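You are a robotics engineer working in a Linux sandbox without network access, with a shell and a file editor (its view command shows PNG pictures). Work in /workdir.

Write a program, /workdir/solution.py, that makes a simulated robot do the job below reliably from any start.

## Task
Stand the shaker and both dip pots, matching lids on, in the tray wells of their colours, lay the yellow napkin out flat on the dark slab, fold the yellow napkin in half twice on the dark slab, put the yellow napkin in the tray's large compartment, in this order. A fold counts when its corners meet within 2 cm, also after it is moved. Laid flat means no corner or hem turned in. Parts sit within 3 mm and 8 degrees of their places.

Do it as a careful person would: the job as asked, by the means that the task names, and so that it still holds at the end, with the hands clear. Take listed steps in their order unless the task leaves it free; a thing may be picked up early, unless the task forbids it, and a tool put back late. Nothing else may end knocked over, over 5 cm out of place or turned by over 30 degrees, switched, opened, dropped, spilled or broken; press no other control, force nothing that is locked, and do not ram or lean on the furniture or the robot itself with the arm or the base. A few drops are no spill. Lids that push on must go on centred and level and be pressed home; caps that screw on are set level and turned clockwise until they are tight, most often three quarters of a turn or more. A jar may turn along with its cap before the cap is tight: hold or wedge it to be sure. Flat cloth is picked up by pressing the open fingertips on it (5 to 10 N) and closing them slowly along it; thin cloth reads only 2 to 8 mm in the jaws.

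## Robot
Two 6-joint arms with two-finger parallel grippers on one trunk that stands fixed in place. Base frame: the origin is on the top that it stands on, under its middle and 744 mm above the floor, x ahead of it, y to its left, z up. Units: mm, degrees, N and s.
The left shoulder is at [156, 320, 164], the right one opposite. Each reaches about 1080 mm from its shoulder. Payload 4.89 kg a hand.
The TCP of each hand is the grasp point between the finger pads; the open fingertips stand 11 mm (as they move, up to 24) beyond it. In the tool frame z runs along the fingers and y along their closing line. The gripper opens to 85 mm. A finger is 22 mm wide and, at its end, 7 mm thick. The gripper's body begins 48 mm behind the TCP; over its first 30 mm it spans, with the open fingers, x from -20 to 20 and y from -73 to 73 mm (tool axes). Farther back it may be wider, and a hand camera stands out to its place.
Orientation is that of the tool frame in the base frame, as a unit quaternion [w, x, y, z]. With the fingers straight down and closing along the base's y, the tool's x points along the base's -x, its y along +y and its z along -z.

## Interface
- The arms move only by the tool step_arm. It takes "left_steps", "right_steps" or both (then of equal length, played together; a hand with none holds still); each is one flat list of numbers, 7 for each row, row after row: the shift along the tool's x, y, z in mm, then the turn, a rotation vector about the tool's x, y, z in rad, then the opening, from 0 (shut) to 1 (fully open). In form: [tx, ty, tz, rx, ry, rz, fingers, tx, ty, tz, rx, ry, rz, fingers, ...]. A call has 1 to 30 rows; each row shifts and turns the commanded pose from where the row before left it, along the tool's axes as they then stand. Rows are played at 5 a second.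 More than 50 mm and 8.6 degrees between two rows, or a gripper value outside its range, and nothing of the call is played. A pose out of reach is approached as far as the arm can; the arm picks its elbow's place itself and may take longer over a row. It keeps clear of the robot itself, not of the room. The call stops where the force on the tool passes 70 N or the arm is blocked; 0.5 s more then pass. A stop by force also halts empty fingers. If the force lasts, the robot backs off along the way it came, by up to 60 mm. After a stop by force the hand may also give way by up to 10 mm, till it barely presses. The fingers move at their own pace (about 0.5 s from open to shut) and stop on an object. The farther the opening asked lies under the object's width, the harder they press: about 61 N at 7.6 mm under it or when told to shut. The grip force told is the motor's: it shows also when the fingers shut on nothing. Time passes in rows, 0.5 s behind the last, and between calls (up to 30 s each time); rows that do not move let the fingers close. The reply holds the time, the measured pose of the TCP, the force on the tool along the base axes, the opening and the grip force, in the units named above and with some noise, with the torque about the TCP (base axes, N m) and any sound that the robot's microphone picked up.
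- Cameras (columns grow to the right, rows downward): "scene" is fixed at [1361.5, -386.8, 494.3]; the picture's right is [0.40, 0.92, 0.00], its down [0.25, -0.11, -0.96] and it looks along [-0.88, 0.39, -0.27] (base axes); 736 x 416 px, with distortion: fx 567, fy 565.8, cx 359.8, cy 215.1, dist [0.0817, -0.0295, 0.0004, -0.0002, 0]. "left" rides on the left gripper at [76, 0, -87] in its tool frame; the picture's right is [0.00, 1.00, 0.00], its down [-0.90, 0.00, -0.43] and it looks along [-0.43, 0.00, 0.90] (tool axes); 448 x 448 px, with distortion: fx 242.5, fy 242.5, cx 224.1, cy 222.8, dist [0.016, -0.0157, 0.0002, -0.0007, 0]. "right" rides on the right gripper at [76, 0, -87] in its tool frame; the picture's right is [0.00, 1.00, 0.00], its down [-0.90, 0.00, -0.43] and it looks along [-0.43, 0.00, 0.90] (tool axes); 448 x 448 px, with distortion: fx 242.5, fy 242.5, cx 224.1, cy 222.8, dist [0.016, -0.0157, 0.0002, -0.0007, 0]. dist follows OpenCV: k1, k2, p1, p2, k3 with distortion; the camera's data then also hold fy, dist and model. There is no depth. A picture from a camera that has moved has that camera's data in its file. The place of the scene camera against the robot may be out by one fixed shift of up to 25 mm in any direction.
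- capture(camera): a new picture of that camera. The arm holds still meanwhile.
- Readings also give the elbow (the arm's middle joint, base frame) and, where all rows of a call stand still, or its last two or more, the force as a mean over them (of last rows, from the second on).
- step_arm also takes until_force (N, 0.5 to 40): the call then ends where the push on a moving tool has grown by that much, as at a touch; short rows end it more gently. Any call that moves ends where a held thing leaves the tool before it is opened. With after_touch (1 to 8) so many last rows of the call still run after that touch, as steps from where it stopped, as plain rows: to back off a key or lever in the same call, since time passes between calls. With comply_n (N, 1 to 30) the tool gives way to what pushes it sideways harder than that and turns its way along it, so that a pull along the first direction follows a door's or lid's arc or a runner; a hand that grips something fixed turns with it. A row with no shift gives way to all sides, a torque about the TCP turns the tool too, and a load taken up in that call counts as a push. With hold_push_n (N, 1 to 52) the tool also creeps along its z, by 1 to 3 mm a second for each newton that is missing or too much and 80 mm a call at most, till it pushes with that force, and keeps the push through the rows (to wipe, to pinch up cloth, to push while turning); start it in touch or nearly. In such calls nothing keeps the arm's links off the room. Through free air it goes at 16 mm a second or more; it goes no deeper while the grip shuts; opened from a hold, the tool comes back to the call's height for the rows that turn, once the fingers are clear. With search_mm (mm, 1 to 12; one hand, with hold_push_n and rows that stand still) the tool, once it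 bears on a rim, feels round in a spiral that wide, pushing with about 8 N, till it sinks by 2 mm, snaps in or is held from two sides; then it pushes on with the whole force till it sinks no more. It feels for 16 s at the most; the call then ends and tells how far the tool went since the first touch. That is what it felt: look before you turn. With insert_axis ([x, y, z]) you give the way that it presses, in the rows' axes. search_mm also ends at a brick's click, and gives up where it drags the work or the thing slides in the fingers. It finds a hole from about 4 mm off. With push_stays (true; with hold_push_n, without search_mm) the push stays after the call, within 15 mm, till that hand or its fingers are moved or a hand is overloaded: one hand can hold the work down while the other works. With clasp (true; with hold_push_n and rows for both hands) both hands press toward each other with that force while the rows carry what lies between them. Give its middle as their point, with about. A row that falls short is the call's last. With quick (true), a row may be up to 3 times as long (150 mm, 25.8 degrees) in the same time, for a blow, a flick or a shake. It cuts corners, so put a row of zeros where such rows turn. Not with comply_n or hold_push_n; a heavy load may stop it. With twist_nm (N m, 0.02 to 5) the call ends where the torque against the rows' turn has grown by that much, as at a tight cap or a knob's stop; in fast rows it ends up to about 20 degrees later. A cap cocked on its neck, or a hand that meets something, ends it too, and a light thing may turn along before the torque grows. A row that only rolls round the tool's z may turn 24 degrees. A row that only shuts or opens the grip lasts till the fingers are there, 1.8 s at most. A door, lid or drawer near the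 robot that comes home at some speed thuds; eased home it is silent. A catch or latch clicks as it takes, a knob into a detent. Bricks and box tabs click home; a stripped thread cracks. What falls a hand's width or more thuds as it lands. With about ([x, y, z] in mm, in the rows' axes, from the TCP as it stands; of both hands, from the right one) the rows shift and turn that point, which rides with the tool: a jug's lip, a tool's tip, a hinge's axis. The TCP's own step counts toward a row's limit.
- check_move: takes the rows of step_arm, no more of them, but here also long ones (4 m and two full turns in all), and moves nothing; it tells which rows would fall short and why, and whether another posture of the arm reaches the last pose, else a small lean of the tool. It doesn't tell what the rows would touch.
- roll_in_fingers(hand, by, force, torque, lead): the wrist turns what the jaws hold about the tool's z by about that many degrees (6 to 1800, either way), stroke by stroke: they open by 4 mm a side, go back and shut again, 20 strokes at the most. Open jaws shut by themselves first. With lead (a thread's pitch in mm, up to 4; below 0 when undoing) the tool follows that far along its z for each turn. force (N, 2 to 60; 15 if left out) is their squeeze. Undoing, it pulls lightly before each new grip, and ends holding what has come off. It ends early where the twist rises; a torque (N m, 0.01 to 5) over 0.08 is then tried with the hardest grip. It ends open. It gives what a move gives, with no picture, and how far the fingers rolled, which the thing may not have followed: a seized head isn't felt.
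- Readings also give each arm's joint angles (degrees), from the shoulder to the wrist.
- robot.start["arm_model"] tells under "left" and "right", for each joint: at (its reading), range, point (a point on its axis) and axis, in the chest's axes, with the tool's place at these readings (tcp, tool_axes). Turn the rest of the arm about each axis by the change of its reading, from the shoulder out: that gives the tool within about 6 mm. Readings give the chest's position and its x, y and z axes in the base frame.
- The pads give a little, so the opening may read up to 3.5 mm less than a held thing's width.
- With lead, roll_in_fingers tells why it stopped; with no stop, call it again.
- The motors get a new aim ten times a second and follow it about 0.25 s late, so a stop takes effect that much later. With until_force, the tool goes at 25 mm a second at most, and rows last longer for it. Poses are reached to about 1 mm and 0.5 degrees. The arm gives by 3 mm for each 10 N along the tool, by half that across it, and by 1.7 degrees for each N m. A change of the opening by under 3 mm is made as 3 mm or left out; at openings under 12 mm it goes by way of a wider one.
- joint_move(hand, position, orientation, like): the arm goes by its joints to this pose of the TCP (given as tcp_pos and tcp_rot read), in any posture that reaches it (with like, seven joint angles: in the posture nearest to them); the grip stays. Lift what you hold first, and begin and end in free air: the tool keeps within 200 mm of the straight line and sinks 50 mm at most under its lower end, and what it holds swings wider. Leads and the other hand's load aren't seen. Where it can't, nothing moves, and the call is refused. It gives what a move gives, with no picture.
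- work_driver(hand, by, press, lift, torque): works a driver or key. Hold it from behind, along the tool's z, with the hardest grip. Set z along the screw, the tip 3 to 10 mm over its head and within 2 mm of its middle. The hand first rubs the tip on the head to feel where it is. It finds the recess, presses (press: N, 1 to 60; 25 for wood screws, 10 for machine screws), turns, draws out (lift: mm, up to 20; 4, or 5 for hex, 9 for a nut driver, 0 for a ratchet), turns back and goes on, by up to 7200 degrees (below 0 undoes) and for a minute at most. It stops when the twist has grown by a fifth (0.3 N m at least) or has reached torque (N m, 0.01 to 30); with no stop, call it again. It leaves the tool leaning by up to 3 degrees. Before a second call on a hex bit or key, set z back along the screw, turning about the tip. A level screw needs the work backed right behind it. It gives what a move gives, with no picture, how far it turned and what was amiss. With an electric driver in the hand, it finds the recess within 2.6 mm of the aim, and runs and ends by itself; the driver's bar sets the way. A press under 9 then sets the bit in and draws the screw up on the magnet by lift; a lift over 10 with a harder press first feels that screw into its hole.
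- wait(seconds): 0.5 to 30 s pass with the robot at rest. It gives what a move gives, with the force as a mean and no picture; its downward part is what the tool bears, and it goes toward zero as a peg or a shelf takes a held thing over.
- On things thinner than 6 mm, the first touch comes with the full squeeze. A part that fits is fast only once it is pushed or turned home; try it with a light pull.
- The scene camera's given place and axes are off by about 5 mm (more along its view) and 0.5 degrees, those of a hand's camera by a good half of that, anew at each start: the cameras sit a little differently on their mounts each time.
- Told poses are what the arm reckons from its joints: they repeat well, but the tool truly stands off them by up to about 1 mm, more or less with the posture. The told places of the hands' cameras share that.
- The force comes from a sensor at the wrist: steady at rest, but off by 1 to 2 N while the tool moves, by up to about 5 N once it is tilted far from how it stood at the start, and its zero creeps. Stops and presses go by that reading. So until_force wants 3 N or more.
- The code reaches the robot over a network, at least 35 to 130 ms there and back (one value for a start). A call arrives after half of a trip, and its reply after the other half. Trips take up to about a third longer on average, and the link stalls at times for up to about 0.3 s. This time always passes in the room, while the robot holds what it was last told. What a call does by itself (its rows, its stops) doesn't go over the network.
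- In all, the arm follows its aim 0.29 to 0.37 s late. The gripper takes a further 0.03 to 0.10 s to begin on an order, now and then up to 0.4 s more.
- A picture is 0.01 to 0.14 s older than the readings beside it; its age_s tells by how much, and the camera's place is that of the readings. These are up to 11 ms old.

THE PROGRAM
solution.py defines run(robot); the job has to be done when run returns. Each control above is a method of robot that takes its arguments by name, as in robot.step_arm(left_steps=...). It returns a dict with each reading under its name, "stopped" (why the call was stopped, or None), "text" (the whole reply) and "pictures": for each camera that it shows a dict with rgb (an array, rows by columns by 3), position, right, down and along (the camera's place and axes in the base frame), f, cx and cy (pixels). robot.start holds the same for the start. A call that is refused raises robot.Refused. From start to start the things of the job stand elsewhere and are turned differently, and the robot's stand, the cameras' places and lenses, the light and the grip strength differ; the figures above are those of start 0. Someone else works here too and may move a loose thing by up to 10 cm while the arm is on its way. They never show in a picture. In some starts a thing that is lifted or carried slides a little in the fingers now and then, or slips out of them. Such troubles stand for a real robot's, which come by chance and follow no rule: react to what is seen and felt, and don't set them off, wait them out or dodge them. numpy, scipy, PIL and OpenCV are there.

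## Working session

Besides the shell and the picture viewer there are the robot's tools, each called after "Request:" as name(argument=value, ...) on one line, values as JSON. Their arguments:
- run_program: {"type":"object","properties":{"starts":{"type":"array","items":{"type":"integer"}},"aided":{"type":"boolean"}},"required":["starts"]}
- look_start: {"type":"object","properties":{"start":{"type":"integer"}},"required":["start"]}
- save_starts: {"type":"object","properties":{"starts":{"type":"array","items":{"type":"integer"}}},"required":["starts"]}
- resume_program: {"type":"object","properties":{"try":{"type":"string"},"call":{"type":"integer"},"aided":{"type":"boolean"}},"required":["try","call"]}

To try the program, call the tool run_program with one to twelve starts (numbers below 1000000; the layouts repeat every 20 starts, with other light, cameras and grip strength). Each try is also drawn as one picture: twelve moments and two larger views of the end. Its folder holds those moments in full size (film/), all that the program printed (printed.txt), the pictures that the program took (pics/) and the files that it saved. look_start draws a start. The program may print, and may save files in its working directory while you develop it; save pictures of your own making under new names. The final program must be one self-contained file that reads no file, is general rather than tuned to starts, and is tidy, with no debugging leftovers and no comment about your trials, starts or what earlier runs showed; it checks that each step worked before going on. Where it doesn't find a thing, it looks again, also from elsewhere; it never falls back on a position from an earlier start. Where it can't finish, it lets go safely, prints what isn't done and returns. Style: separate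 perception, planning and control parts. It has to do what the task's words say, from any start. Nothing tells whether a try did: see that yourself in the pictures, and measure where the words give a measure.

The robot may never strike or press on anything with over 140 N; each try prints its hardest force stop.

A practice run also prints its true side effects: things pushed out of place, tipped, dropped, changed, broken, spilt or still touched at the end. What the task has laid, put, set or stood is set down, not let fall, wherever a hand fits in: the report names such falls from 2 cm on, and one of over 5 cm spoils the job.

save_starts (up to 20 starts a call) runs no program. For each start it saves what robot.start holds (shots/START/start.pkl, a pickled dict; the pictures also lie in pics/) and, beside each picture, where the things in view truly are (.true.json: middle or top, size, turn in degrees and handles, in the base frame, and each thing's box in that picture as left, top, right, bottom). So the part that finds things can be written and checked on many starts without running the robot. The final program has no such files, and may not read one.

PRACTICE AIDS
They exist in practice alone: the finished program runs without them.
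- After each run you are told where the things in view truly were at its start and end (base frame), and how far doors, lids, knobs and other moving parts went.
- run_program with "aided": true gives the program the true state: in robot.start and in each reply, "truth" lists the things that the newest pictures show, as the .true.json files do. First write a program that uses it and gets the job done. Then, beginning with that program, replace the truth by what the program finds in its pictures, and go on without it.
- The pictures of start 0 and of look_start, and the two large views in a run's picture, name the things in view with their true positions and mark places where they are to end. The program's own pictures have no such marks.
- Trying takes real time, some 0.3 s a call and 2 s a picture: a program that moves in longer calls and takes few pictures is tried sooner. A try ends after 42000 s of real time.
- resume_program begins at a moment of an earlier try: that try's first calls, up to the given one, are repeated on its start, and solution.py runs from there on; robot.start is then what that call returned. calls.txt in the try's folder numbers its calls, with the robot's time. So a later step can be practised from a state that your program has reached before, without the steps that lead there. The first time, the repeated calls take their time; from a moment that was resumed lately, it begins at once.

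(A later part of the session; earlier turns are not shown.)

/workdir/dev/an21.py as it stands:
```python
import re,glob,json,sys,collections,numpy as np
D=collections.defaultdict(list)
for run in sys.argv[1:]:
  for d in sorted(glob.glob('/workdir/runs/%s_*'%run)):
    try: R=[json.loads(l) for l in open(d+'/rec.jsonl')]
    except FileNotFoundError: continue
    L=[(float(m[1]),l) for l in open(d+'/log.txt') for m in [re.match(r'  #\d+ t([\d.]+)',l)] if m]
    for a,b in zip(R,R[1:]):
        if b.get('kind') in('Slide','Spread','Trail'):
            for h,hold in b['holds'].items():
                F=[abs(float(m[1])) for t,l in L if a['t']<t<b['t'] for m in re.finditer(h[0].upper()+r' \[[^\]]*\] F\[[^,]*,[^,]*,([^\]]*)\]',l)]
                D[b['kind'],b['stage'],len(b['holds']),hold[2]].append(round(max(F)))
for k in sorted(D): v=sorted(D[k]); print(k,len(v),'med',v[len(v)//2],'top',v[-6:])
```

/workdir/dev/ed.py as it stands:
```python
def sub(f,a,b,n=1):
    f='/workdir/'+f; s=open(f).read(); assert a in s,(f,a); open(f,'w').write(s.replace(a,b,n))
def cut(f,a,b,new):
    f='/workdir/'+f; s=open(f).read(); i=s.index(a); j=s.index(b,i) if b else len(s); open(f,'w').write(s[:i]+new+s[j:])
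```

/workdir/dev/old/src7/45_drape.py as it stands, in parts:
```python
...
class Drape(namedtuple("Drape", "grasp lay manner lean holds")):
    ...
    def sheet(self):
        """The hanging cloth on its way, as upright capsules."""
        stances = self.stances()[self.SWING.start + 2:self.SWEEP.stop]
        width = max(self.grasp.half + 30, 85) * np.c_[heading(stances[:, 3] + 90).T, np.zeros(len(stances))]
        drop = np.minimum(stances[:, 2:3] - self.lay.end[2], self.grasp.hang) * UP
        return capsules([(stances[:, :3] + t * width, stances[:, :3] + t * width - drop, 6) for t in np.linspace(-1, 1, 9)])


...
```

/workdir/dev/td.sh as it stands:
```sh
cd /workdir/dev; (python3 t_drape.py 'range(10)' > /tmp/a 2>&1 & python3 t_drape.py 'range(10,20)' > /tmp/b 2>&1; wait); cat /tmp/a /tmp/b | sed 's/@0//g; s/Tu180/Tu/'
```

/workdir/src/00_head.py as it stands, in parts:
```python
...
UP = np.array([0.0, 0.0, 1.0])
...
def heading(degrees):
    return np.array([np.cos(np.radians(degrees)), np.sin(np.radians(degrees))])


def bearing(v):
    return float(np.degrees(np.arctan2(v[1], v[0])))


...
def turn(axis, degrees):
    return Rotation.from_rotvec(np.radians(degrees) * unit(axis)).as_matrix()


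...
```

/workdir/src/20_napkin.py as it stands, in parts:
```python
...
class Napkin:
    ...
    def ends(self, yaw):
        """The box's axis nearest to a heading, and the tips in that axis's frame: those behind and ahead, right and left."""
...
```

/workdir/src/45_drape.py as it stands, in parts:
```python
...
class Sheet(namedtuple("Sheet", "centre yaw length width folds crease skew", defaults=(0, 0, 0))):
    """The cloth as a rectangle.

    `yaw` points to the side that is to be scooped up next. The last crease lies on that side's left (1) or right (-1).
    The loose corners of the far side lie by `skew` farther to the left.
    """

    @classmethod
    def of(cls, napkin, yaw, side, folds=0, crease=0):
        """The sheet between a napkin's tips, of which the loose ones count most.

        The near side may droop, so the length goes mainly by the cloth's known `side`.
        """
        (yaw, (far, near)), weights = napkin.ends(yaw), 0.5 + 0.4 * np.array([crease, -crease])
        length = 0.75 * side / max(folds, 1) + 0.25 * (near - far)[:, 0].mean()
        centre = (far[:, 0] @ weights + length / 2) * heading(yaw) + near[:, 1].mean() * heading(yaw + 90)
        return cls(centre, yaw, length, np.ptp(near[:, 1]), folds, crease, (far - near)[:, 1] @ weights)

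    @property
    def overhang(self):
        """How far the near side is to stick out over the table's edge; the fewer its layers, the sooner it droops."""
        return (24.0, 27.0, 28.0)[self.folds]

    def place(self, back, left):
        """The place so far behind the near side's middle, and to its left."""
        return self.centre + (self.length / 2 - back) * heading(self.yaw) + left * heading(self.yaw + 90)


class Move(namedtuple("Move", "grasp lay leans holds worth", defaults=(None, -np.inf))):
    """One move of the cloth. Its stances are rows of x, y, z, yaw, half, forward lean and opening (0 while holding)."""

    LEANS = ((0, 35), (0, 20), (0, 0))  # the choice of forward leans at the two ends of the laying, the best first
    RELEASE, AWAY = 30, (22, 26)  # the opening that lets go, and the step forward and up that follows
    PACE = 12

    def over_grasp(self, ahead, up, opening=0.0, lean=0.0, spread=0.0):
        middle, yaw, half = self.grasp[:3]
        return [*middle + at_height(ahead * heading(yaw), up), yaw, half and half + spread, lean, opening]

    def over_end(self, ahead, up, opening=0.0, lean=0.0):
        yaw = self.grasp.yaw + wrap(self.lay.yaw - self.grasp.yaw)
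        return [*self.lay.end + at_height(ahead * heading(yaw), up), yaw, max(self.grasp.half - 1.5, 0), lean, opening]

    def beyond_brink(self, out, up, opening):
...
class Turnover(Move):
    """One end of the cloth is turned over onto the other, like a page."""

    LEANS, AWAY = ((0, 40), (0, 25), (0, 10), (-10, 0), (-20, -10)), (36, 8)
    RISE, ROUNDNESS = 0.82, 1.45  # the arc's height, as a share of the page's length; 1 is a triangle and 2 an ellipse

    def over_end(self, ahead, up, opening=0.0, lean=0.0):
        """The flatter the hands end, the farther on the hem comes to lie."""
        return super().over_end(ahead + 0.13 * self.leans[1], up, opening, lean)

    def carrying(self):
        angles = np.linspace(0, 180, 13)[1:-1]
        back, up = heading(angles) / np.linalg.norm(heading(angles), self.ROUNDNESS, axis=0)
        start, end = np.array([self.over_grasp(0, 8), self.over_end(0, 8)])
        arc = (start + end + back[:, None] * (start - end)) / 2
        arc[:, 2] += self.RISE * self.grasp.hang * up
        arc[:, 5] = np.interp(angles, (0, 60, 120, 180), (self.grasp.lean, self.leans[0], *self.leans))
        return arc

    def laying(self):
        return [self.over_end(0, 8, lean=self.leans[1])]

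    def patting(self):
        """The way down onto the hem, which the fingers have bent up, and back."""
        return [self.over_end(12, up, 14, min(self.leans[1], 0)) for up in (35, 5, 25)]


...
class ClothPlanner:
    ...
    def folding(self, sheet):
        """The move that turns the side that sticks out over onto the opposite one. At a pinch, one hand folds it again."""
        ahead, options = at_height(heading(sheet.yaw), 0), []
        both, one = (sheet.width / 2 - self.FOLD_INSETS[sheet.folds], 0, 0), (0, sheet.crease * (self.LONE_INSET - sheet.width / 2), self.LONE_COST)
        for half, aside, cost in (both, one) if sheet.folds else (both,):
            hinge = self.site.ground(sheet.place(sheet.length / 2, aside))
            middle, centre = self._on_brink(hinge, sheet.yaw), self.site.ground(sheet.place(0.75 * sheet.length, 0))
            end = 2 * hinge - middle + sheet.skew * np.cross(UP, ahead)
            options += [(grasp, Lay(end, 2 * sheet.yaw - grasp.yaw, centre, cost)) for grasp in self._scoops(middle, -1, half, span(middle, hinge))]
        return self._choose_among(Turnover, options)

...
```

```bash
cd /workdir; ls runs | sed 's/_.*//' | uniq -c | tail -14 | tr '\n' ' '; python3 dev/an25.py 034 035 036 037 039 040 041 2>&1 | grep -vE "^  (far|near|out|shift|err true)" | cut -c1-170
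```

```text
     12 028      12 029      12 030      12 031      12 032      12 033      12 034      12 035       1 036      12 037      11 038      12 039      12 040      12 041 f1 127
  err seen       sd 6.3 -> 4.9 max 16.5  c 14.1 flap 0.43 gap -1.05 lean -0.10 side 0.12
  err seen+z     sd 6.3 -> 4.6 max 13.3  c 6.0 flap 0.73 gap -1.01 lean -0.10 side -0.06 fz 0.00 nz -0.46
  ey true        sd 4.8 -> 3.2 max 13.4  c -1.5 dy 0.82
  ey seen        sd 4.8 -> 4.2 max 22.3  c -1.5 dy 0.98
   side 2.6 1.8 vlen -1.3 5.0 err -0.3
  y              sd 5.7 -> 5.5 max 17.5  c 3.2 lean -0.11
  y              sd 5.7 -> 4.8 max 15.1  c 0.9 lean -0.10 short 0.54
  y              sd 5.7 -> 4.8 max 15.4  c 1.2 lean -0.10 short 0.47 dl -0.12
  y              sd 5.7 -> 4.8 max 15.0  c 0.2 lean -0.11 side 0.82 vlen -0.51
  y              sd 5.7 -> 4.8 max 16.1  c 4.1 lean -0.10 side 0.61 vlen -0.28 vflap -0.16 dn -0.30 df 0.17
  err            sd 6.3 -> 5.3 max 23.4  c -0.3 dn 0.28 df 1.75
f2 44
  err seen       sd 6.4 -> 4.8 max 12.6  c 7.6 flap 0.91 gap -1.12 lean -0.18 side 0.73
  err seen+z     sd 6.4 -> 4.6 max 11.1  c 2.9 flap 1.07 gap -0.99 lean -0.21 side 0.64 fz -0.07 nz -0.42
  ey true        sd 3.8 -> 2.1 max 7.5  c -1.4 dy 1.05
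  ey seen        sd 3.8 -> 3.7 max 9.9  c -0.1 dy 0.77
   side 2.6 1.8 vlen -1.6 3.9 err -1.1
  y              sd 5.4 -> 4.9 max 15.1  c 5.0 lean -0.17
  y              sd 5.4 -> 4.6 max 16.4  c 1.2 lean -0.12 short 0.56
  y              sd 5.4 -> 4.6 max 15.2  c 0.5 lean -0.12 short 0.72 dl 0.24
  y              sd 5.4 -> 4.4 max 13.4  c -1.1 lean -0.12 side 1.42 vlen -0.60
  y              sd 5.4 -> 4.4 max 13.2  c 5.2 lean -0.12 side 1.23 vlen -0.36 vflap -0.23 dn 0.25 df 0.60
  err            sd 6.4 -> 5.1 max 15.7  c 0.8 dn 0.96 df 1.24
```

```bash
cd /workdir; python3 dev/an23.py 037 039 040 041 2>&1 | cut -c1-200 | tail -50; python3 dev/an21.py 041 | tail -14 | cut -c1-200
```

```text
037 1920 2 -55 [-20, -10] 11 pre  -1  -4 -10  -2 | base  -1   1 |  -1, -5, 1  -10, -4, 3   -8, -6, 4  max 11 b15 in11
037 1948 2 -55 [0, 40]   11 pre  -6   5   3   0 | base   1   0 |  -6,  5, 0    0,  0, 1   -6,  3, 9  max 11 b13 in11
037 1974 2 -55 [0, 10]   12 pre   0   1   1   4 | base   3   0 |   0,  3, 2   -1,  0, 3   -4,  5, 4  max  8 b10 in13
037 1996 2 -55 [0, 10]   02 pre  -8   5   0   2 | base  -3   1 |  -6,  4, 2    7, -3, 2    4,  0, 3  max 15 b13 in9
037 2003 2 -30 [0, 40]   02 pre  -2   2  -2   0 | base  -4 -10 |  -2,  2, 0    6, 18,-1    1, 19, 3  max 20 b23
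037 2039 2 -55 [0, 25]   20 pre  -2   0   1   5 | base  -1   1 |   1,  0, 1    3, -5, 5   -5,  0, 7  max 11 b18 in13
037 2047 2 -55 [0, 40]   11 pre  -1  -6   0   0 | base   0   0 |   0, -6, 1   -7, -2, 2   -3,  0, 4  max  8 b14 in15
037 2062 2 -55 [0, 10]   11 pre  -8   5 -20  12 | base   1   0 |  -8,  5, 1    0, -5, 3    3,  2, 4  max 14 b14 in16
037 2085 2 -55 [0, 10]   11 pre   0  -2   0  11 | base   2  -1 |   0, -1, 3   -4, -8, 4   -6,  2, 4  max 10 b13 in36
037 2112 2 -55 [0, 40]   11 pre   0   2   1   2 | base   1   0 |   0,  5, 1   -2,  2, 2   -4,  7, 2  max  8 b13 in7
037 2135 2 -40 [0, 40]   20 pre  -3 -10  -4   0 | base   8   0 |   1,-12, 3    0, -3, 6   -4,  0, 7  max 14 b16 in22
037 2158 2 -30 [0, 25]   02 pre  -1   5   0   1 | base  -9  -8 |  -1,  7, 1   13, 11, 0    6, 13, 4  max 17 b18 in20
039 2400 1 -55 [0, 10]   0  pre   1 -10  -7  -5 | base   5   0 |   4,-12, 3   -8,  2, 6   -5, -3, 6  max 20
039 2421 1 -55 [0, 40]   1  pre   1   0   4   7 | base   2   0 |   3, -1, 4    2, -4, 5   -6,  4, 3  max 12
039 2442 1 -55 [0, 40]   1  pre  -5  -6  -2   0 | base   2   0 |  -5, -5, 4   -6,  0, 7  -12,  2, 7  max 14
039 2463 1 -55 [0, 40]   1  pre  -2   3  -3   0 | base   1   1 |   0,  3, 3    2,  7, 5    1,  7, 5  max  9
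039 2486 1 -55 [0, 40]   0  pre  -4   2  -1   4 | base   5  -1 |  -3,  4, 0   -4,  1, 2  -11,  9, 2  max 14
039 2507 1 -55 [0, 40]   0  pre   0  -2   5   1 | base   5   0 |   1, -3, 0   -4,  1, 2   -4, -6, 5  max  9
039 2549 1 -55 [0, 40]   0  pre  -1  -1   5   8 | base   1   0 |   0, -2, 1    6, -8, 2   -5,  1, 4  max 15
039 2574 1 -55 [0, 40]   0  pre  -2   2   3  10 | base   5   0 |  -1,  2, 4   -8, -2, 4  -16,  9, 5  max 19
039 2595 1 -55 [0, 40]   0  pre  -4  -1   6  -3 | base   1   0 |  -4, -1, 1   14, -3, 0    6, -1, 3  max 19
039 2616 1 -55 [0, 25]   0  pre  -4   4  -4  -2 | base   0   0 |  -2,  4, 5   -2,  4, 6    0,  4, 7  max  8
039 2637 1 -55 [0, 40]   1  pre   0  -5   2  -2 | base   0   0 |   0, -4, 1    0, -6, 2   -2, -3, 6  max  7
040 2640 1 -55 [0, 10]   0  pre  -6   0  -2   0 | base   2  -3 |  -6,  0, 1   -4,-19, 1  -13,  0,24  max 31 b34 in13
040 2642 2 -55 [0, 25]   11 pre  -2   4  -1  -8 | base   0   1 |  -1,  4, 0    5,  1, 2    4, -4, 8  max 13 b20 in13
040 2645 2 -55 [-10, 0]  11 pre  -1  -4  -2  -5 | base   3   1 |   4, -6, 0    4, -3, 0   -2, -5, 4  max  8 b11 in10
040 2648 2 -55 [0, 40]   11 pre  -6   7   0  -2 | base   2   0 |  -6,  7, 1    4,  3, 1    0,  3, 6  max 11 b12 in15
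040 2652 2 -55 [0, 10]   21 pre   0  -4  -2   7 | base   2   0 |   0, -4, 1   -6, -2, 2   -4,  3, 2  max  9 b11 in9
040 2656 1 -55 [0, 25]   0  pre  -3   3  -7  -2 | base  31   3 |   6, -3, 6    1, -6, 6    2, -5, 7  max  9 b12 in11
040 2661 2 -55 [0, 25]   11 pre  -6   7  -1   0 | base   0   1 |  -4,  5, 1   -3,  5, 2    0,  6, 3  max  7 b11 in29
040 2663 2 -55 [0, 40]   11 pre  -3  11   4   0 | base   3   0 |  -3, 11, 1    4,  9, 1   -1, 11, 5  max 12 b11 b11
040 2667 2 -55 [0, 40]   11 pre   4 -13  -7  -4 | base   9   1 |   7,-13, 0   -2,  0, 4    0, -3, 4  max 17 b20 in17
040 2670 2 -55 [0, 10]   20 pre   1  -4   2  -3 | base   2   0 |   1, -4, 1    1, -4, 2   -1, -4,10  max 10 b16 in13
040 2674 2 -55 [0, 25]   11 pre  -3   5   0   5 | base   5   0 |   6,  0, 8  -13,  6, 7  -16, 11, 7  max 26 b30 in27
040 2679 2 -55 [0, 25]   20 pre  -3  -7   3   0 | base   0   1 |  -3, -7, 1   -5, -3, 2   -1, -2, 9  max  9 b21 in7
041 2706 2 -55 [0, 25]   11 pre  -7   6  -3   5 | base   0   4 |  -4,  3, 4   -4,  0, 4   -6,  6, 5  max 10 b14 in10
041 2710 2 -55 [0, 10]   20 pre  -4  -1  -1  -1 | base   1   0 |  -4, -2, 1    0, -5, 2    0, -3,10  max 10 b13 in13
041 2713 2 -55 [0, 25]   20 pre  -2   0  -2  -4 | base   0   2 |  -2, -1, 1    4,  0, 4    0, -2, 4  max  7 b14 in9
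041 2715 2 -55 [-10, 0]  11 pre  -3  11   5   8 | base   2   0 |  -1, 10, 4    6,  5, 2    0, 14, 6  max 15 b21 in13
041 2718 2 -55 [-10, 0]  11 pre  -5  12   4   4 | base   3   1 |  -4, 14, 6    0, 11, 5  -13, 16, 9  max 23 b24 in13
041 2724 2 -55 [0, 40]   11 pre  -2   3   0   0 | base   4   0 |  -1,  3, 0    2,  0, 2   -1,  1, 9  max  9 b16 in10
041 2729 2 -55 [0, 40]   11 pre   0   5   2   4 | base   2   0 |   0,  6, 1    1,  3, 2    0,  8, 2  max  8 b14 in9
041 2731 2 -55 [0, 25]   02 pre  -6   1   2   0 | base  -3   0 |  -7,  2, 0   13, -3,-1    6,  0, 4  max 22 b24 in23
041 2734 2 -55 [0, 25]   11 pre   0   1  -3   2 | base   2   0 |   0,  1, 1    1, -5, 1    3,  0, 1  max  6 b8 in7
041 2737 2 -55 [0, 40]   11 pre  -1   1   0   7 | base   0   0 |   0,  3, 3   -1, -3, 3   -2,  3, 4  max  7 b10 in11
1 13 [ 1.  -0.6 -1.5 -1.  -2.6 -5.3  1.4 14.8] [0.  3.7 4.5 6.3 6.6 6.6 5.3 6.4]
2 32 [ 2.  -1.6  1.3  0.6  0.5 -2.1  3.3 12.5] [0.  3.7 6.4 5.9 6.  5.2 6.6 5. ]
('Slide', 0, 1, 0) 2 med 13 top [9, 13]
('Slide', 0, 2, 0) 24 med 8 top [9, 10, 11, 13, 13, 19]
('Slide', 1, 1, 15) 5 med 11 top [10, 10, 11, 11, 11]
('Slide', 1, 2, 0) 30 med 7 top [8, 8, 8, 8, 9, 12]
('Slide', 2, 2, 0) 20 med 10 top [11, 12, 12, 16, 17, 20]
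('Slide', 3, 1, 0) 10 med 14 top [14, 14, 14, 15, 16, 16]
('Spread', 0, 2, -30) 5 med 7 top [5, 6, 7, 7, 8]
('Spread', 0, 2, -15) 13 med 6 top [7, 7, 7, 8, 8, 8]
('Spread', 0, 2, 0) 9 med 6 top [6, 6, 6, 7, 7, 11]
('Spread', 0, 2, 15) 1 med 7 top [7]
('Spread', 0, 2, 30) 2 med 7 top [6, 7]
('Trail', 0, 1, 0) 7 med 7 top [6, 7, 7, 9, 10, 12]
```

```bash
cd /workdir; rm -rf dev/old/src17; cp -r src dev/old/src17; cat > /tmp/e.py <<'EOF'
import sys; sys.path.insert(0,'/workdir/dev')
from ed import *
f='src/45_drape.py'
cut(f,'        """The sheet between a napkin\'s tips, of which','    @property\n    def overhang','''        """The sheet between a napkin's tips, square to the line that halves its right and its left side.

        The near tips may droop, so their places go partly by the cloth's known `side`.
        """
        axis, (far, near) = napkin.ends(yaw)
        near[:, 0] += 0.55 * (side / max(folds, 1) - (near - far)[:, 0])
        right, left = (far + near) / 2
        yaw = axis + bearing(left - right) - 90
        far, near = np.array([far, near]) @ turn(UP, yaw - axis)[:2, :2]
        centre = (far + near)[:, 0].mean() / 2 * heading(yaw) + near[:, 1].mean() * heading(yaw + 90)
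        skew = (far - near)[:, 1] @ (0.5 + 0.4 * np.array([crease, -crease]))
        return cls(centre, yaw, (near - far)[:, 0].mean(), np.ptp(near[:, 1]), folds, crease, skew)

''')
sub(f,'return (24.0, 27.0, 28.0)[self.folds]','return 28.0 if self.folds else 24.0')
sub(f,'''    PACE = 12

''','''    PACE, SLACK = 12, 1.5  # the step of a row while it is laid, and how far each hand has come in by then

''')
sub(f,'max(self.grasp.half - 1.5, 0)','max(self.grasp.half - self.SLACK, 0)')
sub(f,'    LEANS, AWAY = ((0, 40), (0, 25), (0, 10), (-10, 0), (-20, -10)), (36, 8)\n','    LEANS, AWAY, SLACK = ((0, 40), (0, 25), (0, 10), (-10, 0), (-20, -10), (-30, -25)), (36, 8), 0.5\n')
cut(f,'        both, one = (sheet.width / 2 - self.FOLD_INSETS','            hinge = self.site.ground','''        best = sheet.width / 2 - self.FOLD_INSETS[sheet.folds]
        narrower, lone = (best - 25, 0, 25), (0, sheet.crease * (self.LONE_INSET - sheet.width / 2), self.LONE_COST)
        for half, aside, cost in (best, 0, 0), lone if sheet.folds else narrower:
''')
EOF
python3 /tmp/e.py; cat dev/td.sh; cat dev/t_site.py | head -40; cat src/60_rigid.py
```

```text
cd /workdir/dev; (python3 t_drape.py 'range(10)' > /tmp/a 2>&1 & python3 t_drape.py 'range(10,20)' > /tmp/b 2>&1; wait); cat /tmp/a /tmp/b | sed 's/@0//g; s/Tu180/Tu/'
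from t_meas import *
import json
def site_of(d):
    s,C,view=state(d,G); T={}
    for c in C: T.update(c['truth'])
    R=[json.loads(l) for l in open(d+'/rec.jsonl')]; site=Site(); site.slab=s; site.level=s.centre[2]; site.brink=R[0]['brink']; n=s.axes()[:,1]
    site.wall=find_wall([view(c) for c in C[13:19]],s); print('wall',site.wall and site.wall[1]-n@s.centre,'brink',site.brink); site.wall=site.wall or (n,n@s.centre+636)
    tr=T['bamboo tasting tray']; sc=tr['size'][1]/322; A=turn(UP,tr['yaw']); site.tray=tray_from_wells(*[at_height(tr['centre'],s.centre[2])+A@[k*74.5,114.4,0]*sc for k in(-1,1)],-90); site.bare=99.*~site.on_tray(site.grid())
    site.things={k:in_place(site.tray,k) for k in N.values()}
    return site,R
if __name__=='__main__':
    site,R=site_of('runs/'+sys.argv[1]); P=ClothPlanner(Planner(site))
    for r in R:
        if r['judged']==1:
            nap=Napkin(np.array(r['outline'])); s=Sheet.of(nap,site.slab.yaw,r['side'])
            if P.sticks_out(s): m=P.folding(s); print('fold',m and (round(m.worth,1),m.grasp.lean,m.leans,m.holds))
    for left in(-50,-25,0,25,40,45,50):
        m=P.folding(P._at_brink(s,left)); print(left,m and (round(m.worth,1),m.grasp.lean,m.leans,m.holds))


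# ======================================================================================
# The job: shaker, pots and lids
# ======================================================================================

class Setting:
    """Stands the shaker and the pots in their wells and puts the lids on."""

    ORDER = (("grey", "shaker"), ("red", "pot"), ("green", "pot"), ("red", "lid"), ("green", "lid"))
    TRIES, WAYS = 9, 9
    PACE = 20

    def __init__(self, eyes):
        self.eyes, self.arms, self.planner, self.site = eyes, eyes.arms, eyes.planner, eyes.site

    def run(self):
        """Brings one thing after the other home; after any trouble it takes stock again. Returns whether all are home."""
        for _ in range(self.TRIES):
            try:
                self.eyes.take_stock()
                for key in self.undone():
                    self.bring(key)
                    self.site.seated.append(key)
                return True
            except Trouble as trouble:
                print("Trouble: %s." % trouble)
                self.arms.let_go()
                self.planner.unreached.clear()
        return False

    def undone(self):
        return [key for key in self.ORDER if key not in self.site.seated]

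    def bring(self, key):
        """Takes a thing to its place by the first way that the arms can go. One that fell or sits askew is stood up first."""
        if key not in self.site.things:
            raise Trouble("the %s %s isn't to be seen" % key)
        holder = holder_of(self.site.tray, key)
        for _ in range(self.WAYS):
            thing = self.site.things[key]
            askew = key in self.site.astray or span(thing.foot, holder.foot) < 2 * holder.shape.girth
            plan = None if askew else self.plan(thing, holder.seat())
            try:
                if plan is None:
                    self.pass_over(thing, holder.seat())
                elif self.carry(thing, holder.seat(), *plan, holder):
                    return
            except NoWay:
                self.arms.let_go()
        raise Trouble("the %s %s doesn't come home" % key)

    def joints(self):
        return {hand: self.arms.joints(hand) for hand in HANDS}

    def plan(self, thing, foot):
        return self.planner.transfer(thing, foot, self.joints())

    def pass_over(self, thing, goal):
        """Stands a thing on a bare part of the slab, where it can be gripped anew, or else lays it there the right way round."""
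        spots = [spot for view in self.eyes.look(self.site.slab.centre, 480) for spot in bare_spots(view, self.site)]
        for spot in spots:
            plan = self.plan(thing, spot)
            if plan and self.plan(thing.stood_on(spot), goal):
                self.carry(thing, spot, *plan)
                return
        turning = first(self.planner.turning(thing, spot, self.joints()) for spot in spots if thing.axis[2] < 0.9)
        if turning is None:
            raise Trouble("no arm reaches both the %s %s and its place" % thing.key)
        self.turn_round(thing, *turning)

    def turn_round(self, thing, hand, take_rot, put_rot, laid):
        self.take(hand, thing, take_rot)
        self.hover(hand, laid, put_rot)
        self.put(hand, laid, put_rot)
        self.site.things[thing.key] = self.eyes.find_fallen(thing.key, laid) or laid

    def carry(self, thing, foot, hand, way, holder=None):
        """Takes a thing to a place, or into its holder there. Returns whether it is seen and felt to sit right."""
        if holder:
            self.hover(hand, thing.stood_on(foot), way[-1].rot)
            foot = self.measure([self.eyes.view(hand)], holder).seat()
        thing = self.take(hand, thing, way[0].rot, way)
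        try:
            self.arms.move(*[{hand: pose} for pose in way], step=self.PACE)
            proud = self.put(hand, thing.stood_on(foot), way[-1].rot, holder)
        except Trouble:
            if self.holds(hand, thing):
                self.arms.back_along(hand, way, self.PACE)
                self.put(hand, thing, way[0].rot)
            raise
        thing = thing.stood_on(foot)
        views = self.eyes.look(thing.circle(), 250, hands=(hand, OTHER[hand]))
        thing = self.site.things[thing.key] = self.measure(views, thing)
        self.site.astray.discard(thing.key)
        print("put", thing.key, hand, round(np.degrees(np.arcsin(way[0].rot[2, 0]))), round(proud, 1), round(span(thing.foot, foot), 1), thing.kind == "lid" and sits_level(*views, thing))  # DEBUG
        return span(thing.foot, foot) < (6.5 if proud < 2 else 4) and (thing.kind != "lid" or sits_level(*views, thing))

    def hover(self, hand, thing, rot, way=()):
        """Brings a hand to look at a thing, from where it can come down on it and go on along a way."""
        look, *descent = grip_line(thing, rot, self.site.level)
        self.arms.travel({hand: look}, [{hand: pose} for pose in (*descent, *way[::len(way) // 26 + 1])])

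    @staticmethod
    def measure(views, thing):
        seen = first(measure_thing(view, thing) for view in views)
        if seen is None:
            raise Trouble("the %s %s isn't where it should be" % thing.key)
        return seen

    def holds(self, hand, thing):
        return abs(self.arms.width(hand) - thing.shape.width) < 5.5

    def take(self, hand, thing, rot, way=()):
        """Grips a thing and lifts it; one that stands is looked at once more first. Returns it as it was found."""
        arms = self.arms
        self.hover(hand, thing, rot, way)
        if thing.key not in self.site.astray:
            thing = self.measure([self.eyes.view(hand)], thing)
        look, over, near, hold = grip_line(thing, rot, self.site.level)
        wide = min(thing.shape.width + GRIP_MARGIN, FULL_OPENING)
        arms.move({hand: (over, wide)}, {hand: near}, step=30)
        self.site.astray.add(thing.key)
        if arms.glide({hand: hold}, step=5, until_force=6):
            arms.glide({hand: shifted(arms.aim[hand], 3 * UP)})
        deep_enough = arms.aim[hand].pos[2] - hold.pos[2] < 0.17 * thing.shape.height
        if deep_enough:
            arms.grip({hand: thing.shape.width - 10})
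        if not (deep_enough and self.holds(hand, thing)):
            arms.grip({hand: wide})
            arms.move({hand: near}, {hand: over}, {hand: look})
            raise Trouble("the fingers didn't get round the %s %s" % thing.key)
        arms.move({hand: near}, step=13)
        return thing

    def put(self, hand, thing, rot, holder=None):
        """Sets the held thing down on its foot's place and lets go. Returns how much too high it came to rest."""
        arms = self.arms
        look, over, near, hold = grip_line(thing, rot, self.site.level)
        if not self.holds(hand, thing):
            raise Trouble("the %s %s slipped out of the fingers" % thing.key)
        arms.move({hand: near})
        proud = self.lower(hand, hold)
        if holder and not -5 < proud < 0.4 * thing.shape.height:
            raise Trouble("the %s %s doesn't meet its seat" % thing.key)
        if holder and proud > 2:
            proud = self.feel_in(hand, hold, proud)
        arms.grip({hand: thing.shape.width + 16})
        arms.move({hand: shifted(arms.aim[hand], 26 * UP)}, {hand: over}, *[{hand: (look, FULL_OPENING)}] * 3, step=30)
        return proud

    def feel_in(self, hand, hold, proud):
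        """Tries the places round a pose for one where the thing sinks in. With none, it has only slid in the fingers."""
        for aside in (*2.4 * spokes(6)[[0, 3, 1, 4, 2, 5]] @ turn(UP, bearing(hold.rot[:, 1]) + 90).T, 0):
            now = self.lower(hand, shifted(hold, aside))
            print("nudge", round(proud, 1), round(now, 1))  # DEBUG
            if now < proud - 2:
                break
        return now

    def lower(self, hand, hold):
        """Brings a hand over a pose, and down till it bears on something. Returns how far above the pose that is."""
        arms, raised = self.arms, shifted(self.arms.aim[hand], 2 * UP)
        arms.glide({hand: raised}, {hand: Pose(at_height(hold.pos, raised.pos[2]), hold.rot)})
        arms.touch(hand, raised.pos[2] - hold.pos[2] + 9, step=1.5)
        return arms.pose(hand).pos[2] - hold.pos[2]
```

```bash
cd /workdir; cat src/40_plan.py src/17_strays.py
```

```text
TRAVEL_HEIGHT = 125.0
CARRY_HEIGHT = 46.0  # just clear of the pots, so that a thing that slips out doesn't fall far
GRIP_TILTS = (0, 15, 30, 45, 55)
RIGHTING_TILTS = (-55, -45, -30, -15, 0, 30, 55)
TURNING_TILTS = (-90, 90, -75, 75, -110, 110)
GRIP_YAWS = range(0, 360, 10)
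GRIP_MARGIN = 24.0

Transfer = namedtuple("Transfer", "hand way")
Turning = namedtuple("Turning", "hand take_rot put_rot laid")


def grip_line(thing, rot, level):
    """The poses by which a hand comes down on a thing: to look at it, over it, just clear of it and holding it.

    `rot` is the hand's orientation once it holds the thing upright.
    """
    shape, lean = thing.shape, turn(np.cross(UP, thing.axis), np.degrees(np.arccos(thing.axis[2])))
    pad = thing.foot + (shape.tips + 11 * abs(rot[2, 0]) - 10 * rot[2, 2]) * thing.axis
    rot = lean @ rot
    along = rot[:, 2]
    hold = pad - (tip_reach(shape.width) - 10) * along
    near = hold + 26 * UP
    sight = rot @ unit([np.clip(rot[2, 0] / along[2], -0.22, 0), 0, 1])
    lens_on_foot = thing.foot - rot @ CAMERA_MOUNT
    look = lens_on_foot - sight * max(255 + shape.tips, (lens_on_foot[2] - level - TRAVEL_HEIGHT - 35) / sight[2])
    return [Pose(place, rot) for place in (look, near + 55 * unit(UP - along), near, hold)]


def view_cone(pose, target):
    """The space through which a hand's camera sees a place and its surroundings."""
    lens = pose.pos + pose.rot @ CAMERA_MOUNT
    centres = [lens + share * (target - lens) for share in (0.3, 0.55, 0.8)]
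    return capsules([(centre, centre, 0.42 * np.linalg.norm(centre - lens)) for centre in centres])


def cheapest_way(tolls, lengths, start, goal):
    """The cells of the cheapest way through a grid of tolls, whose last axis closes on itself; None if there is none.

    Cells are given by their flat indices; `lengths` tells how long the steps between cells are.
    """
    cells, tolls = np.arange(tolls.size).reshape(tolls.shape), tolls.ravel()
    ends = np.array([np.roll(cells, step, (0, 1, 2)).ravel() for step in itertools.product((-1, 0, 1), repeat=3) if step > (0, 0, 0)])
    starts, ends = (side[np.isfinite(tolls + tolls[ends])] for side in np.broadcast_arrays(cells.ravel(), ends))
    graph = sparse.csr_matrix((lengths(starts, ends) * (tolls[starts] + tolls[ends]), (starts, ends)), (tolls.size,) * 2)
    costs, onward = csgraph.dijkstra(graph, directed=False, indices=goal, return_predecessors=True)
    way = [start]
    while onward[way[-1]] >= 0:
        way.append(onward[way[-1]])
    return way if np.isfinite(costs[start]) else None


class Planner:
    """Chooses postures and paths that keep clear of the robot, the table, the wall and the things."""

    def __init__(self, site):
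        self.site = site
        self.random = np.random.default_rng(0)
        self.unreached = []

    def room(self, hand, joints, opening=FULL_OPENING, other=None, travelling=False, things=None):
        """Room (mm) of postures to everything known, and to the other arm if its joint angles are given."""
        links = arm_shape(hand, np.nan_to_num(joints), opening)[1]
        moving = part(links, MOVING)
        ends = np.array(moving[:2])
        lows = (ends[..., 2] - self.site.level if travelling else self.site.over_table(ends)).min(0) - moving.radii
        rooms = [own_room(joints, links), self.site.over_background(np.linspace(*ends[..., 0, :], 12)).min(0) - 0.8 * moving.radii[0],
                 (self.site.over_background(ends).min(0) - 0.8 * moving.radii).min(-1),
                 lows[..., 1:].min(-1) - TRAVEL_HEIGHT if travelling else 4 * (lows[..., :-2].min(-1) - 12)]
        if self.site.wall is not None:
            normal, distance = self.site.wall
            rooms.append(distance - 15 - ((ends @ normal).max(0) + moving.radii).max(-1))
        if other is not None:
            rooms.append(mutual_room(links, arm_shape(OTHER[hand], np.nan_to_num(other), opening)[1]))
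        if things is not None:
            rooms.append(2 * gap(moving, things))
        rooms += [np.where(self.effort(joints, posture) < 14, -1, np.inf) for side, posture in self.unreached if side == hand]
        return np.nan_to_num(np.min(np.broadcast_arrays(*rooms), axis=0), nan=-999.0)

    @staticmethod
    def effort(start, goal):
        return np.linalg.norm((goal - start) * [1, 1, 1, 0.6, 0.6, 0.4], axis=-1)

    def route(self, hand, start, goal, other):
        """Postures that lead from start to goal, straight or by way of others; None if there is no way."""
        least = min(self.room(hand, np.array([start, goal]), other=other, travelling=True).min() - 2, 5)

        def clear(a, b):
            steps = np.linspace(a, b, int(abs(b - a).max() / 2.5) + 2)
            return self.room(hand, steps, other=other, travelling=True).min() >= least

        if clear(start, goal):
            return [start, goal]
        spread = self.random.uniform(0.3, 1.5, (600, 1)) * [25, 20, 30, 20, 10, 50]
        ways = start + self.random.uniform(0, 1, (600, 6)) * (goal - start) + self.random.normal(0, spread)
        places = arm_shape(hand, ways)[0].pos
        ways = ways[(self.room(hand, ways, other=other, travelling=True) > 10)
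                    & (places[:, 0] > 0) & (abs(places[:, 1]) < 780) & (places[:, 2] < 650)]
        ways = ways[np.argsort(self.effort(start, ways) + self.effort(ways, goal))][:120]
        firsts, lasts = [], []
        for way in ways:
            first, last = clear(start, way), clear(way, goal)
            if first and last:
                return [start, way, goal]
            firsts += [way] * int(first)
            lasts += [way] * int(last)
        return next(([start, a, b, goal] for a, b in itertools.product(firsts[:15], lasts[:15]) if clear(a, b)), None)

    def rests(self, hand, roll=0.0):
        """Raised postures in which an arm can wait."""
        rests = np.array([[swing, lift, bend, lift + bend, 90, roll] for swing in range(-90, 21, 15)
                          for lift, bend in ((-15, 100), (0, 80), (15, 50))], float)
        return rests[self.room(hand, rests, travelling=True) > 5]

    def room_from_resting(self, hand, work):
        """The room that the other arm can leave to each row of postures by waiting in the right place."""
        links = arm_shape(hand, np.nan_to_num(work))[1]
        return np.max([mutual_room(links, arm_shape(OTHER[hand], rest)[1]).min(-1) for rest in self.rests(OTHER[hand])], axis=0)

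    def best_rest(self, hand, joints, work, cone):
        """Where an arm waits while the other takes the postures `work`, and perhaps looks through a cone."""
        rests = np.vstack([joints, self.rests(hand, joints[5])])
        rooms = mutual_room(arm_shape(OTHER[hand], work)[1], arm_shape(hand, rests[:, None])[1])
        worth = np.minimum(rooms, 60).mean(-1) + 4 * np.minimum(rooms.min(-1), 30)
        if cone is not None:
            worth += 0.5 * np.minimum(gap(part(arm_shape(hand, rests)[1], OUTER), cone), 20)
        return rests[np.argmax(worth - 0.1 * self.effort(joints, rests))]

    def view_pose(self, hand, target, distance, joints, rots, sight):
        """The handiest pose from which a hand's camera sees a place, with no part of its arm or the trunk between.

        `sight` is the angle between the fingers and the line of sight.
        """
        lenses = target - distance * rots @ turn([0, 1, 0], -sight) @ UP
        poses = Pose(lenses - rots @ CAMERA_MOUNT, rots)
        postures = arm_joints(hand, poses)
        ray = capsules([(lenses, target + 0 * lenses, 25)])
        arm = part(arm_shape(hand, np.nan_to_num(postures))[1], ARM)
        rooms = np.min([self.room(hand, postures), self.room(hand, postures, travelling=True),
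                        self.room_from_resting(hand, postures[:, None]), gap(ray, arm), gap(ray, TRUNK)], axis=0)
        if rooms.max() < 3:
            return None
        worth = np.minimum(rooms, 25) - 0.15 * self.effort(joints, np.nan_to_num(postures))
        best = np.argmax(np.where(rooms < 3, -np.inf, worth))
        return Pose(poses.pos[best], rots[best])

    def best_grip(self, hand, thing, tilt, joints):
        """The best way to hold a thing where it stands with a given tilt: its worth, the number of its yaw, its posture."""
        lines = stack([stack(grip_line(thing, tool_rot(yaw, tilt), self.site.level)) for yaw in GRIP_YAWS])
        postures = arm_joints(hand, lines)
        rooms = self.room(hand, postures, thing.shape.width + GRIP_MARGIN, things=self.site.obstacles(thing)).min(-1)
        rooms[(abs(lines.rot[:, 0, 2, 1]) > 0.1) | (lines.rot[:, 0, 2, 2] > -0.45)] = 0  # the fingers close level, and from above
        usable = rooms > 1
        if usable.any():
            rooms[usable] = np.minimum(rooms[usable], self.room_from_resting(hand, postures[usable]))
        worth = np.where(rooms > 1, np.minimum(rooms, 24) - 0.3 * tilt - 0.03 * self.effort(joints, postures[:, 0]), -np.inf)
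        best = worth.argmax()
        return worth[best], best, np.nan_to_num(postures[best, 0])

    def transfer(self, thing, foot, joints):
        """The best transfer of a thing to a place by one of the hands in `joints`; None if there is none."""
        options = []
        for tilt, hand in itertools.product(GRIP_TILTS if thing.axis[2] > 0.9 else RIGHTING_TILTS, joints):
            taking, take_yaw, posture = self.best_grip(hand, thing, tilt, joints[hand])
            putting, put_yaw, _ = self.best_grip(hand, thing.stood_on(foot), tilt, posture)
            options.append((taking + putting, hand, tilt, take_yaw, put_yaw))
        return first(self.low_way(thing.righted(), foot, *option) for worth, *option in sorted(options, reverse=True) if np.isfinite(worth))

    def turning(self, thing, spot, joints):
        """How a hand lays a fallen thing on a spot, turned so that it can be stood up there; None if none can."""
        for axis in spokes(8)[[0, 1, -1, 2, -2]]:
            laid = thing._replace(foot=spot + thing.shape.girth * UP - thing.shape.height / 2 * axis, axis=axis)
            for tilt, hand in itertools.product(TURNING_TILTS, joints) if self.transfer(laid, spot, joints) else ():
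                worths, yaws, _ = zip(*(self.best_grip(hand, state, tilt, joints[hand]) for state in (thing, laid)))
                if np.isfinite(sum(worths)):
                    return Turning(hand, *(tool_rot(GRIP_YAWS[yaw], tilt) for yaw in yaws), laid)
        return None

    def low_way(self, thing, foot, hand, tilt, take_yaw, put_yaw):
        """The transfer that keeps a thing upright, low, clear of the others and, where it can, over the bare table."""
        site, steps, spare = self.site, int(span(thing.foot, foot) / 42) + 1, 9
        along = at_height(foot - thing.foot, 0) / steps
        ahead, aside = np.mgrid[-spare:steps + spare + 1, -spare:spare + 1][..., None]
        feet = thing.foot + ahead * along + aside * np.cross(UP, along)
        ramps = [end[2] + 26 - 0.4 * np.maximum(np.linalg.norm((feet - end)[..., :2], axis=-1) - 85, 0) for end in (thing.foot, foot)]
        feet[..., 2] = np.maximum(np.maximum(*ramps), site.level + CARRY_HEIGHT * thing.scale)
        holds = stack([grip_line(thing, tool_rot(yaw, tilt), site.level)[-1] for yaw in GRIP_YAWS])
        places, others = feet[..., None, :] + holds.pos - thing.foot, site.obstacles(thing, thing.stood_on(foot))
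        postures = arm_joints(hand, Pose(places, holds.rot))
        arm_rooms, bodies = self.room(hand, postures), capsules([(feet, feet + 30 * UP, thing.shape.girth)])
        rooms = np.minimum(arm_rooms, 2 * gap(bodies, joined(FEET, others))[..., None])
        usable = rooms > 0
        rooms[usable] = np.minimum(rooms[usable], self.room(hand, postures[usable], thing.shape.width, self.rests(OTHER[hand])[0], things=others))
        ends = np.ravel_multi_index(((spare, spare + steps), (spare, spare), (take_yaw, put_yaw)), rooms.shape)
        rooms.flat[ends] = 5 * (arm_rooms.flat[ends] > -8)
        tolls = np.where(rooms > 1, 1 + 5 * ramp(rooms, 40, 0) ** 2 + site.hazard(feet)[..., None], np.inf)
        places, postures = places.reshape(-1, 3), postures.reshape(-1, 6)

        def lengths(a, b):
            effort = self.effort(postures[a], postures[b])
            return np.where(effort < 35, np.hypot(np.linalg.norm(places[a] - places[b], axis=-1), 3 * effort), np.inf)

        way = cheapest_way(tolls, lengths, *ends)
        return way and Transfer(hand, [Pose(places[cell], holds.rot[cell % len(GRIP_YAWS)]) for cell in way])


# ======================================================================================
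# Perception: things that have fallen
# ======================================================================================

# Profiles, as heights and the radii there: of the whole things, and of the shaker's cap, a pot's mouth and a lid's knob.
BODIES = {
    "shaker": ((0, 2, 11, 33, 57, 58.5), (23, 24.3, 24.3, 17.4, 17.4, 15.5)),
    "pot": ((0, 2, 11, 25, 40, 41), (23, 24.3, 24.3, 27.2, 27.2, 26.2)),
    "lid": ((0, 5, 5.5, 8.5, 14, 26.5), (23, 23, 27.2, 27.2, 7, 7.3)),
}
HEADS = {"shaker": ((49, 57, 58.5), (17.4, 17.4, 15.5)), "pot": ((40, 41), (24, 24)), "lid": ((15, 26.5), (7, 7.3))}


@functools.lru_cache
def outlines(profile, count=30):
    """The places that make a round body's outline, for each degree by which it is seen from its axis toward its x."""
    heights, found = np.linspace(profile[0][0], profile[0][-1], 60), []
    skin = np.vstack([np.interp(height, *profile) * spokes(360) + height * UP for height in heights])
    for angle in range(181):
        x, y, z = ((skin - heights.mean() * UP) @ turn([0, 1, 0], angle)).T
        x, y = x / x.max() / (300 - z), y / y.max() / (300 - z)
        slots = np.round(np.arctan2(y, x) / np.pi * count) % (2 * count)
        found.append(skin[np.ravel(ndimage.maximum_position(np.hypot(x, y), slots, range(0, 2 * count, 2)))])
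    return np.array(found)


def likeness(view, thing, middles, axes, slack):
    """How well a view shows a thing's outlines, to within `slack`, for each of some places of its middle and axes."""
    sights, scores = unit(view.origin - middles), 0.0
    aside, angles = unit(np.cross(axes, sights)), np.degrees(np.arccos(dot(axes, sights))).round().astype(int)
    frames = thing.scale * np.stack([np.cross(aside, axes), aside, axes], 1)
    for profiles, widest, weight in ((BODIES, 180, 0.65), (HEADS, 90, 0.35)):
        rims = (outlines(profiles[thing.kind])[np.minimum(angles, widest)] - SHAPES[thing.kind].height / 2 * UP) @ frames
        along = slack * unit(np.roll(rims, -1, axis=1) - np.roll(rims, 1, axis=1))
        outward = slack * unit(np.cross(along, sights[:, None]))
        seen = np.array([view.colours(middles[:, None] + rims + off) for off in (-outward, outward, -along, along)])
        across, lengthwise = ((tone(seen[1::2]) - tone(seen[::2])) ** 2).sum(-1)
        filled = 1.0 if thing.kind == "shaker" else tint(seen[0], thing.colour)  # its sides mirror what is round it
        scores += weight * np.nan_to_num(filled * across / (across + 2 * lengthwise + 0.03)).mean(1)
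    return scores * capped(view, middles, frames) if thing.kind == "shaker" else scores


def capped(view, middles, frames):
    """How surely a view shows a light cap on a dark grey body, for shakers that have their x turned toward it."""
    marks = np.vstack([radius * spokes(12)[[-1, 0, 1]] + up * UP for up, radius in ((26, 16), (-18, 24), (-4, 20), (10, 18))])
    cap, body = (np.median(seen, axis=1) for seen in np.split(view.colours(middles[:, None] + marks @ frames), [3], axis=1))
    greys = ramp(np.ptp(tone(cap), axis=-1), 0.7, 0.2) * ramp(np.ptp(tone(body), axis=-1), 1.2, 0.2)
    dark = ramp(body.mean(-1) / view.white_level(), 0.8, 0.5)
    return np.nan_to_num(ramp((tone(cap) - tone(body)).mean(-1), 0, 0.4) * greys * dark)


def likely_fallen(views, grid, barred, thing):
    """Where over a grid the middle of a standing or lying thing may be, the likeliest place first."""
    middles, total, weight = grid[::3, ::3][~barred[::3, ::3]] + thing.shape.height / 2 * UP, 0.0, 0.4
    for view in views:
        shown, scores = np.isfinite(view.colours(middles[:, None] + 20 * spokes(4))).all((1, 2)), np.zeros(len(middles))
        if shown.any():
            places = middles[shown]
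            scores[shown] = np.max([likeness(view, thing, places, axis + 0 * places, 5) for axis in (UP, *spokes(12))], axis=0)
        total, weight = total + scores ** 2, weight + shown
    return [place for place, score in peaks(np.sqrt(total / weight), middles, 40, 5) if score > 0.25]


def fit_fallen(views, thing, place):
    """The thing near a place, as close views from several sides show it to stand or lie, and how well they do."""
    random = np.random.default_rng(0)
    middles, axes = random.uniform(place - 18, place + 18, (30000, 3)), unit(random.normal(0.4 * UP, 1, (30000, 3)))
    for slack in (5, 4, 3.5, 3, 2.5, 2, 1.6, 1.3, 1.1, 1):
        scores = np.mean([likeness(view, thing, middles, axes, slack) for view in views], axis=0)
        best = np.resize(np.argsort(-scores)[:int(25 * slack ** 2)], 8000)
        found = thing._replace(foot=middles[best[0]] - thing.shape.height / 2 * axes[best[0]], axis=axes[best[0]])
        middles, axes = random.normal(middles[best], 0.5 * slack), unit(random.normal(axes[best], 0.03 * slack))
    return found.righted() if found.axis[2] > 0.99 else found, scores.max()
```

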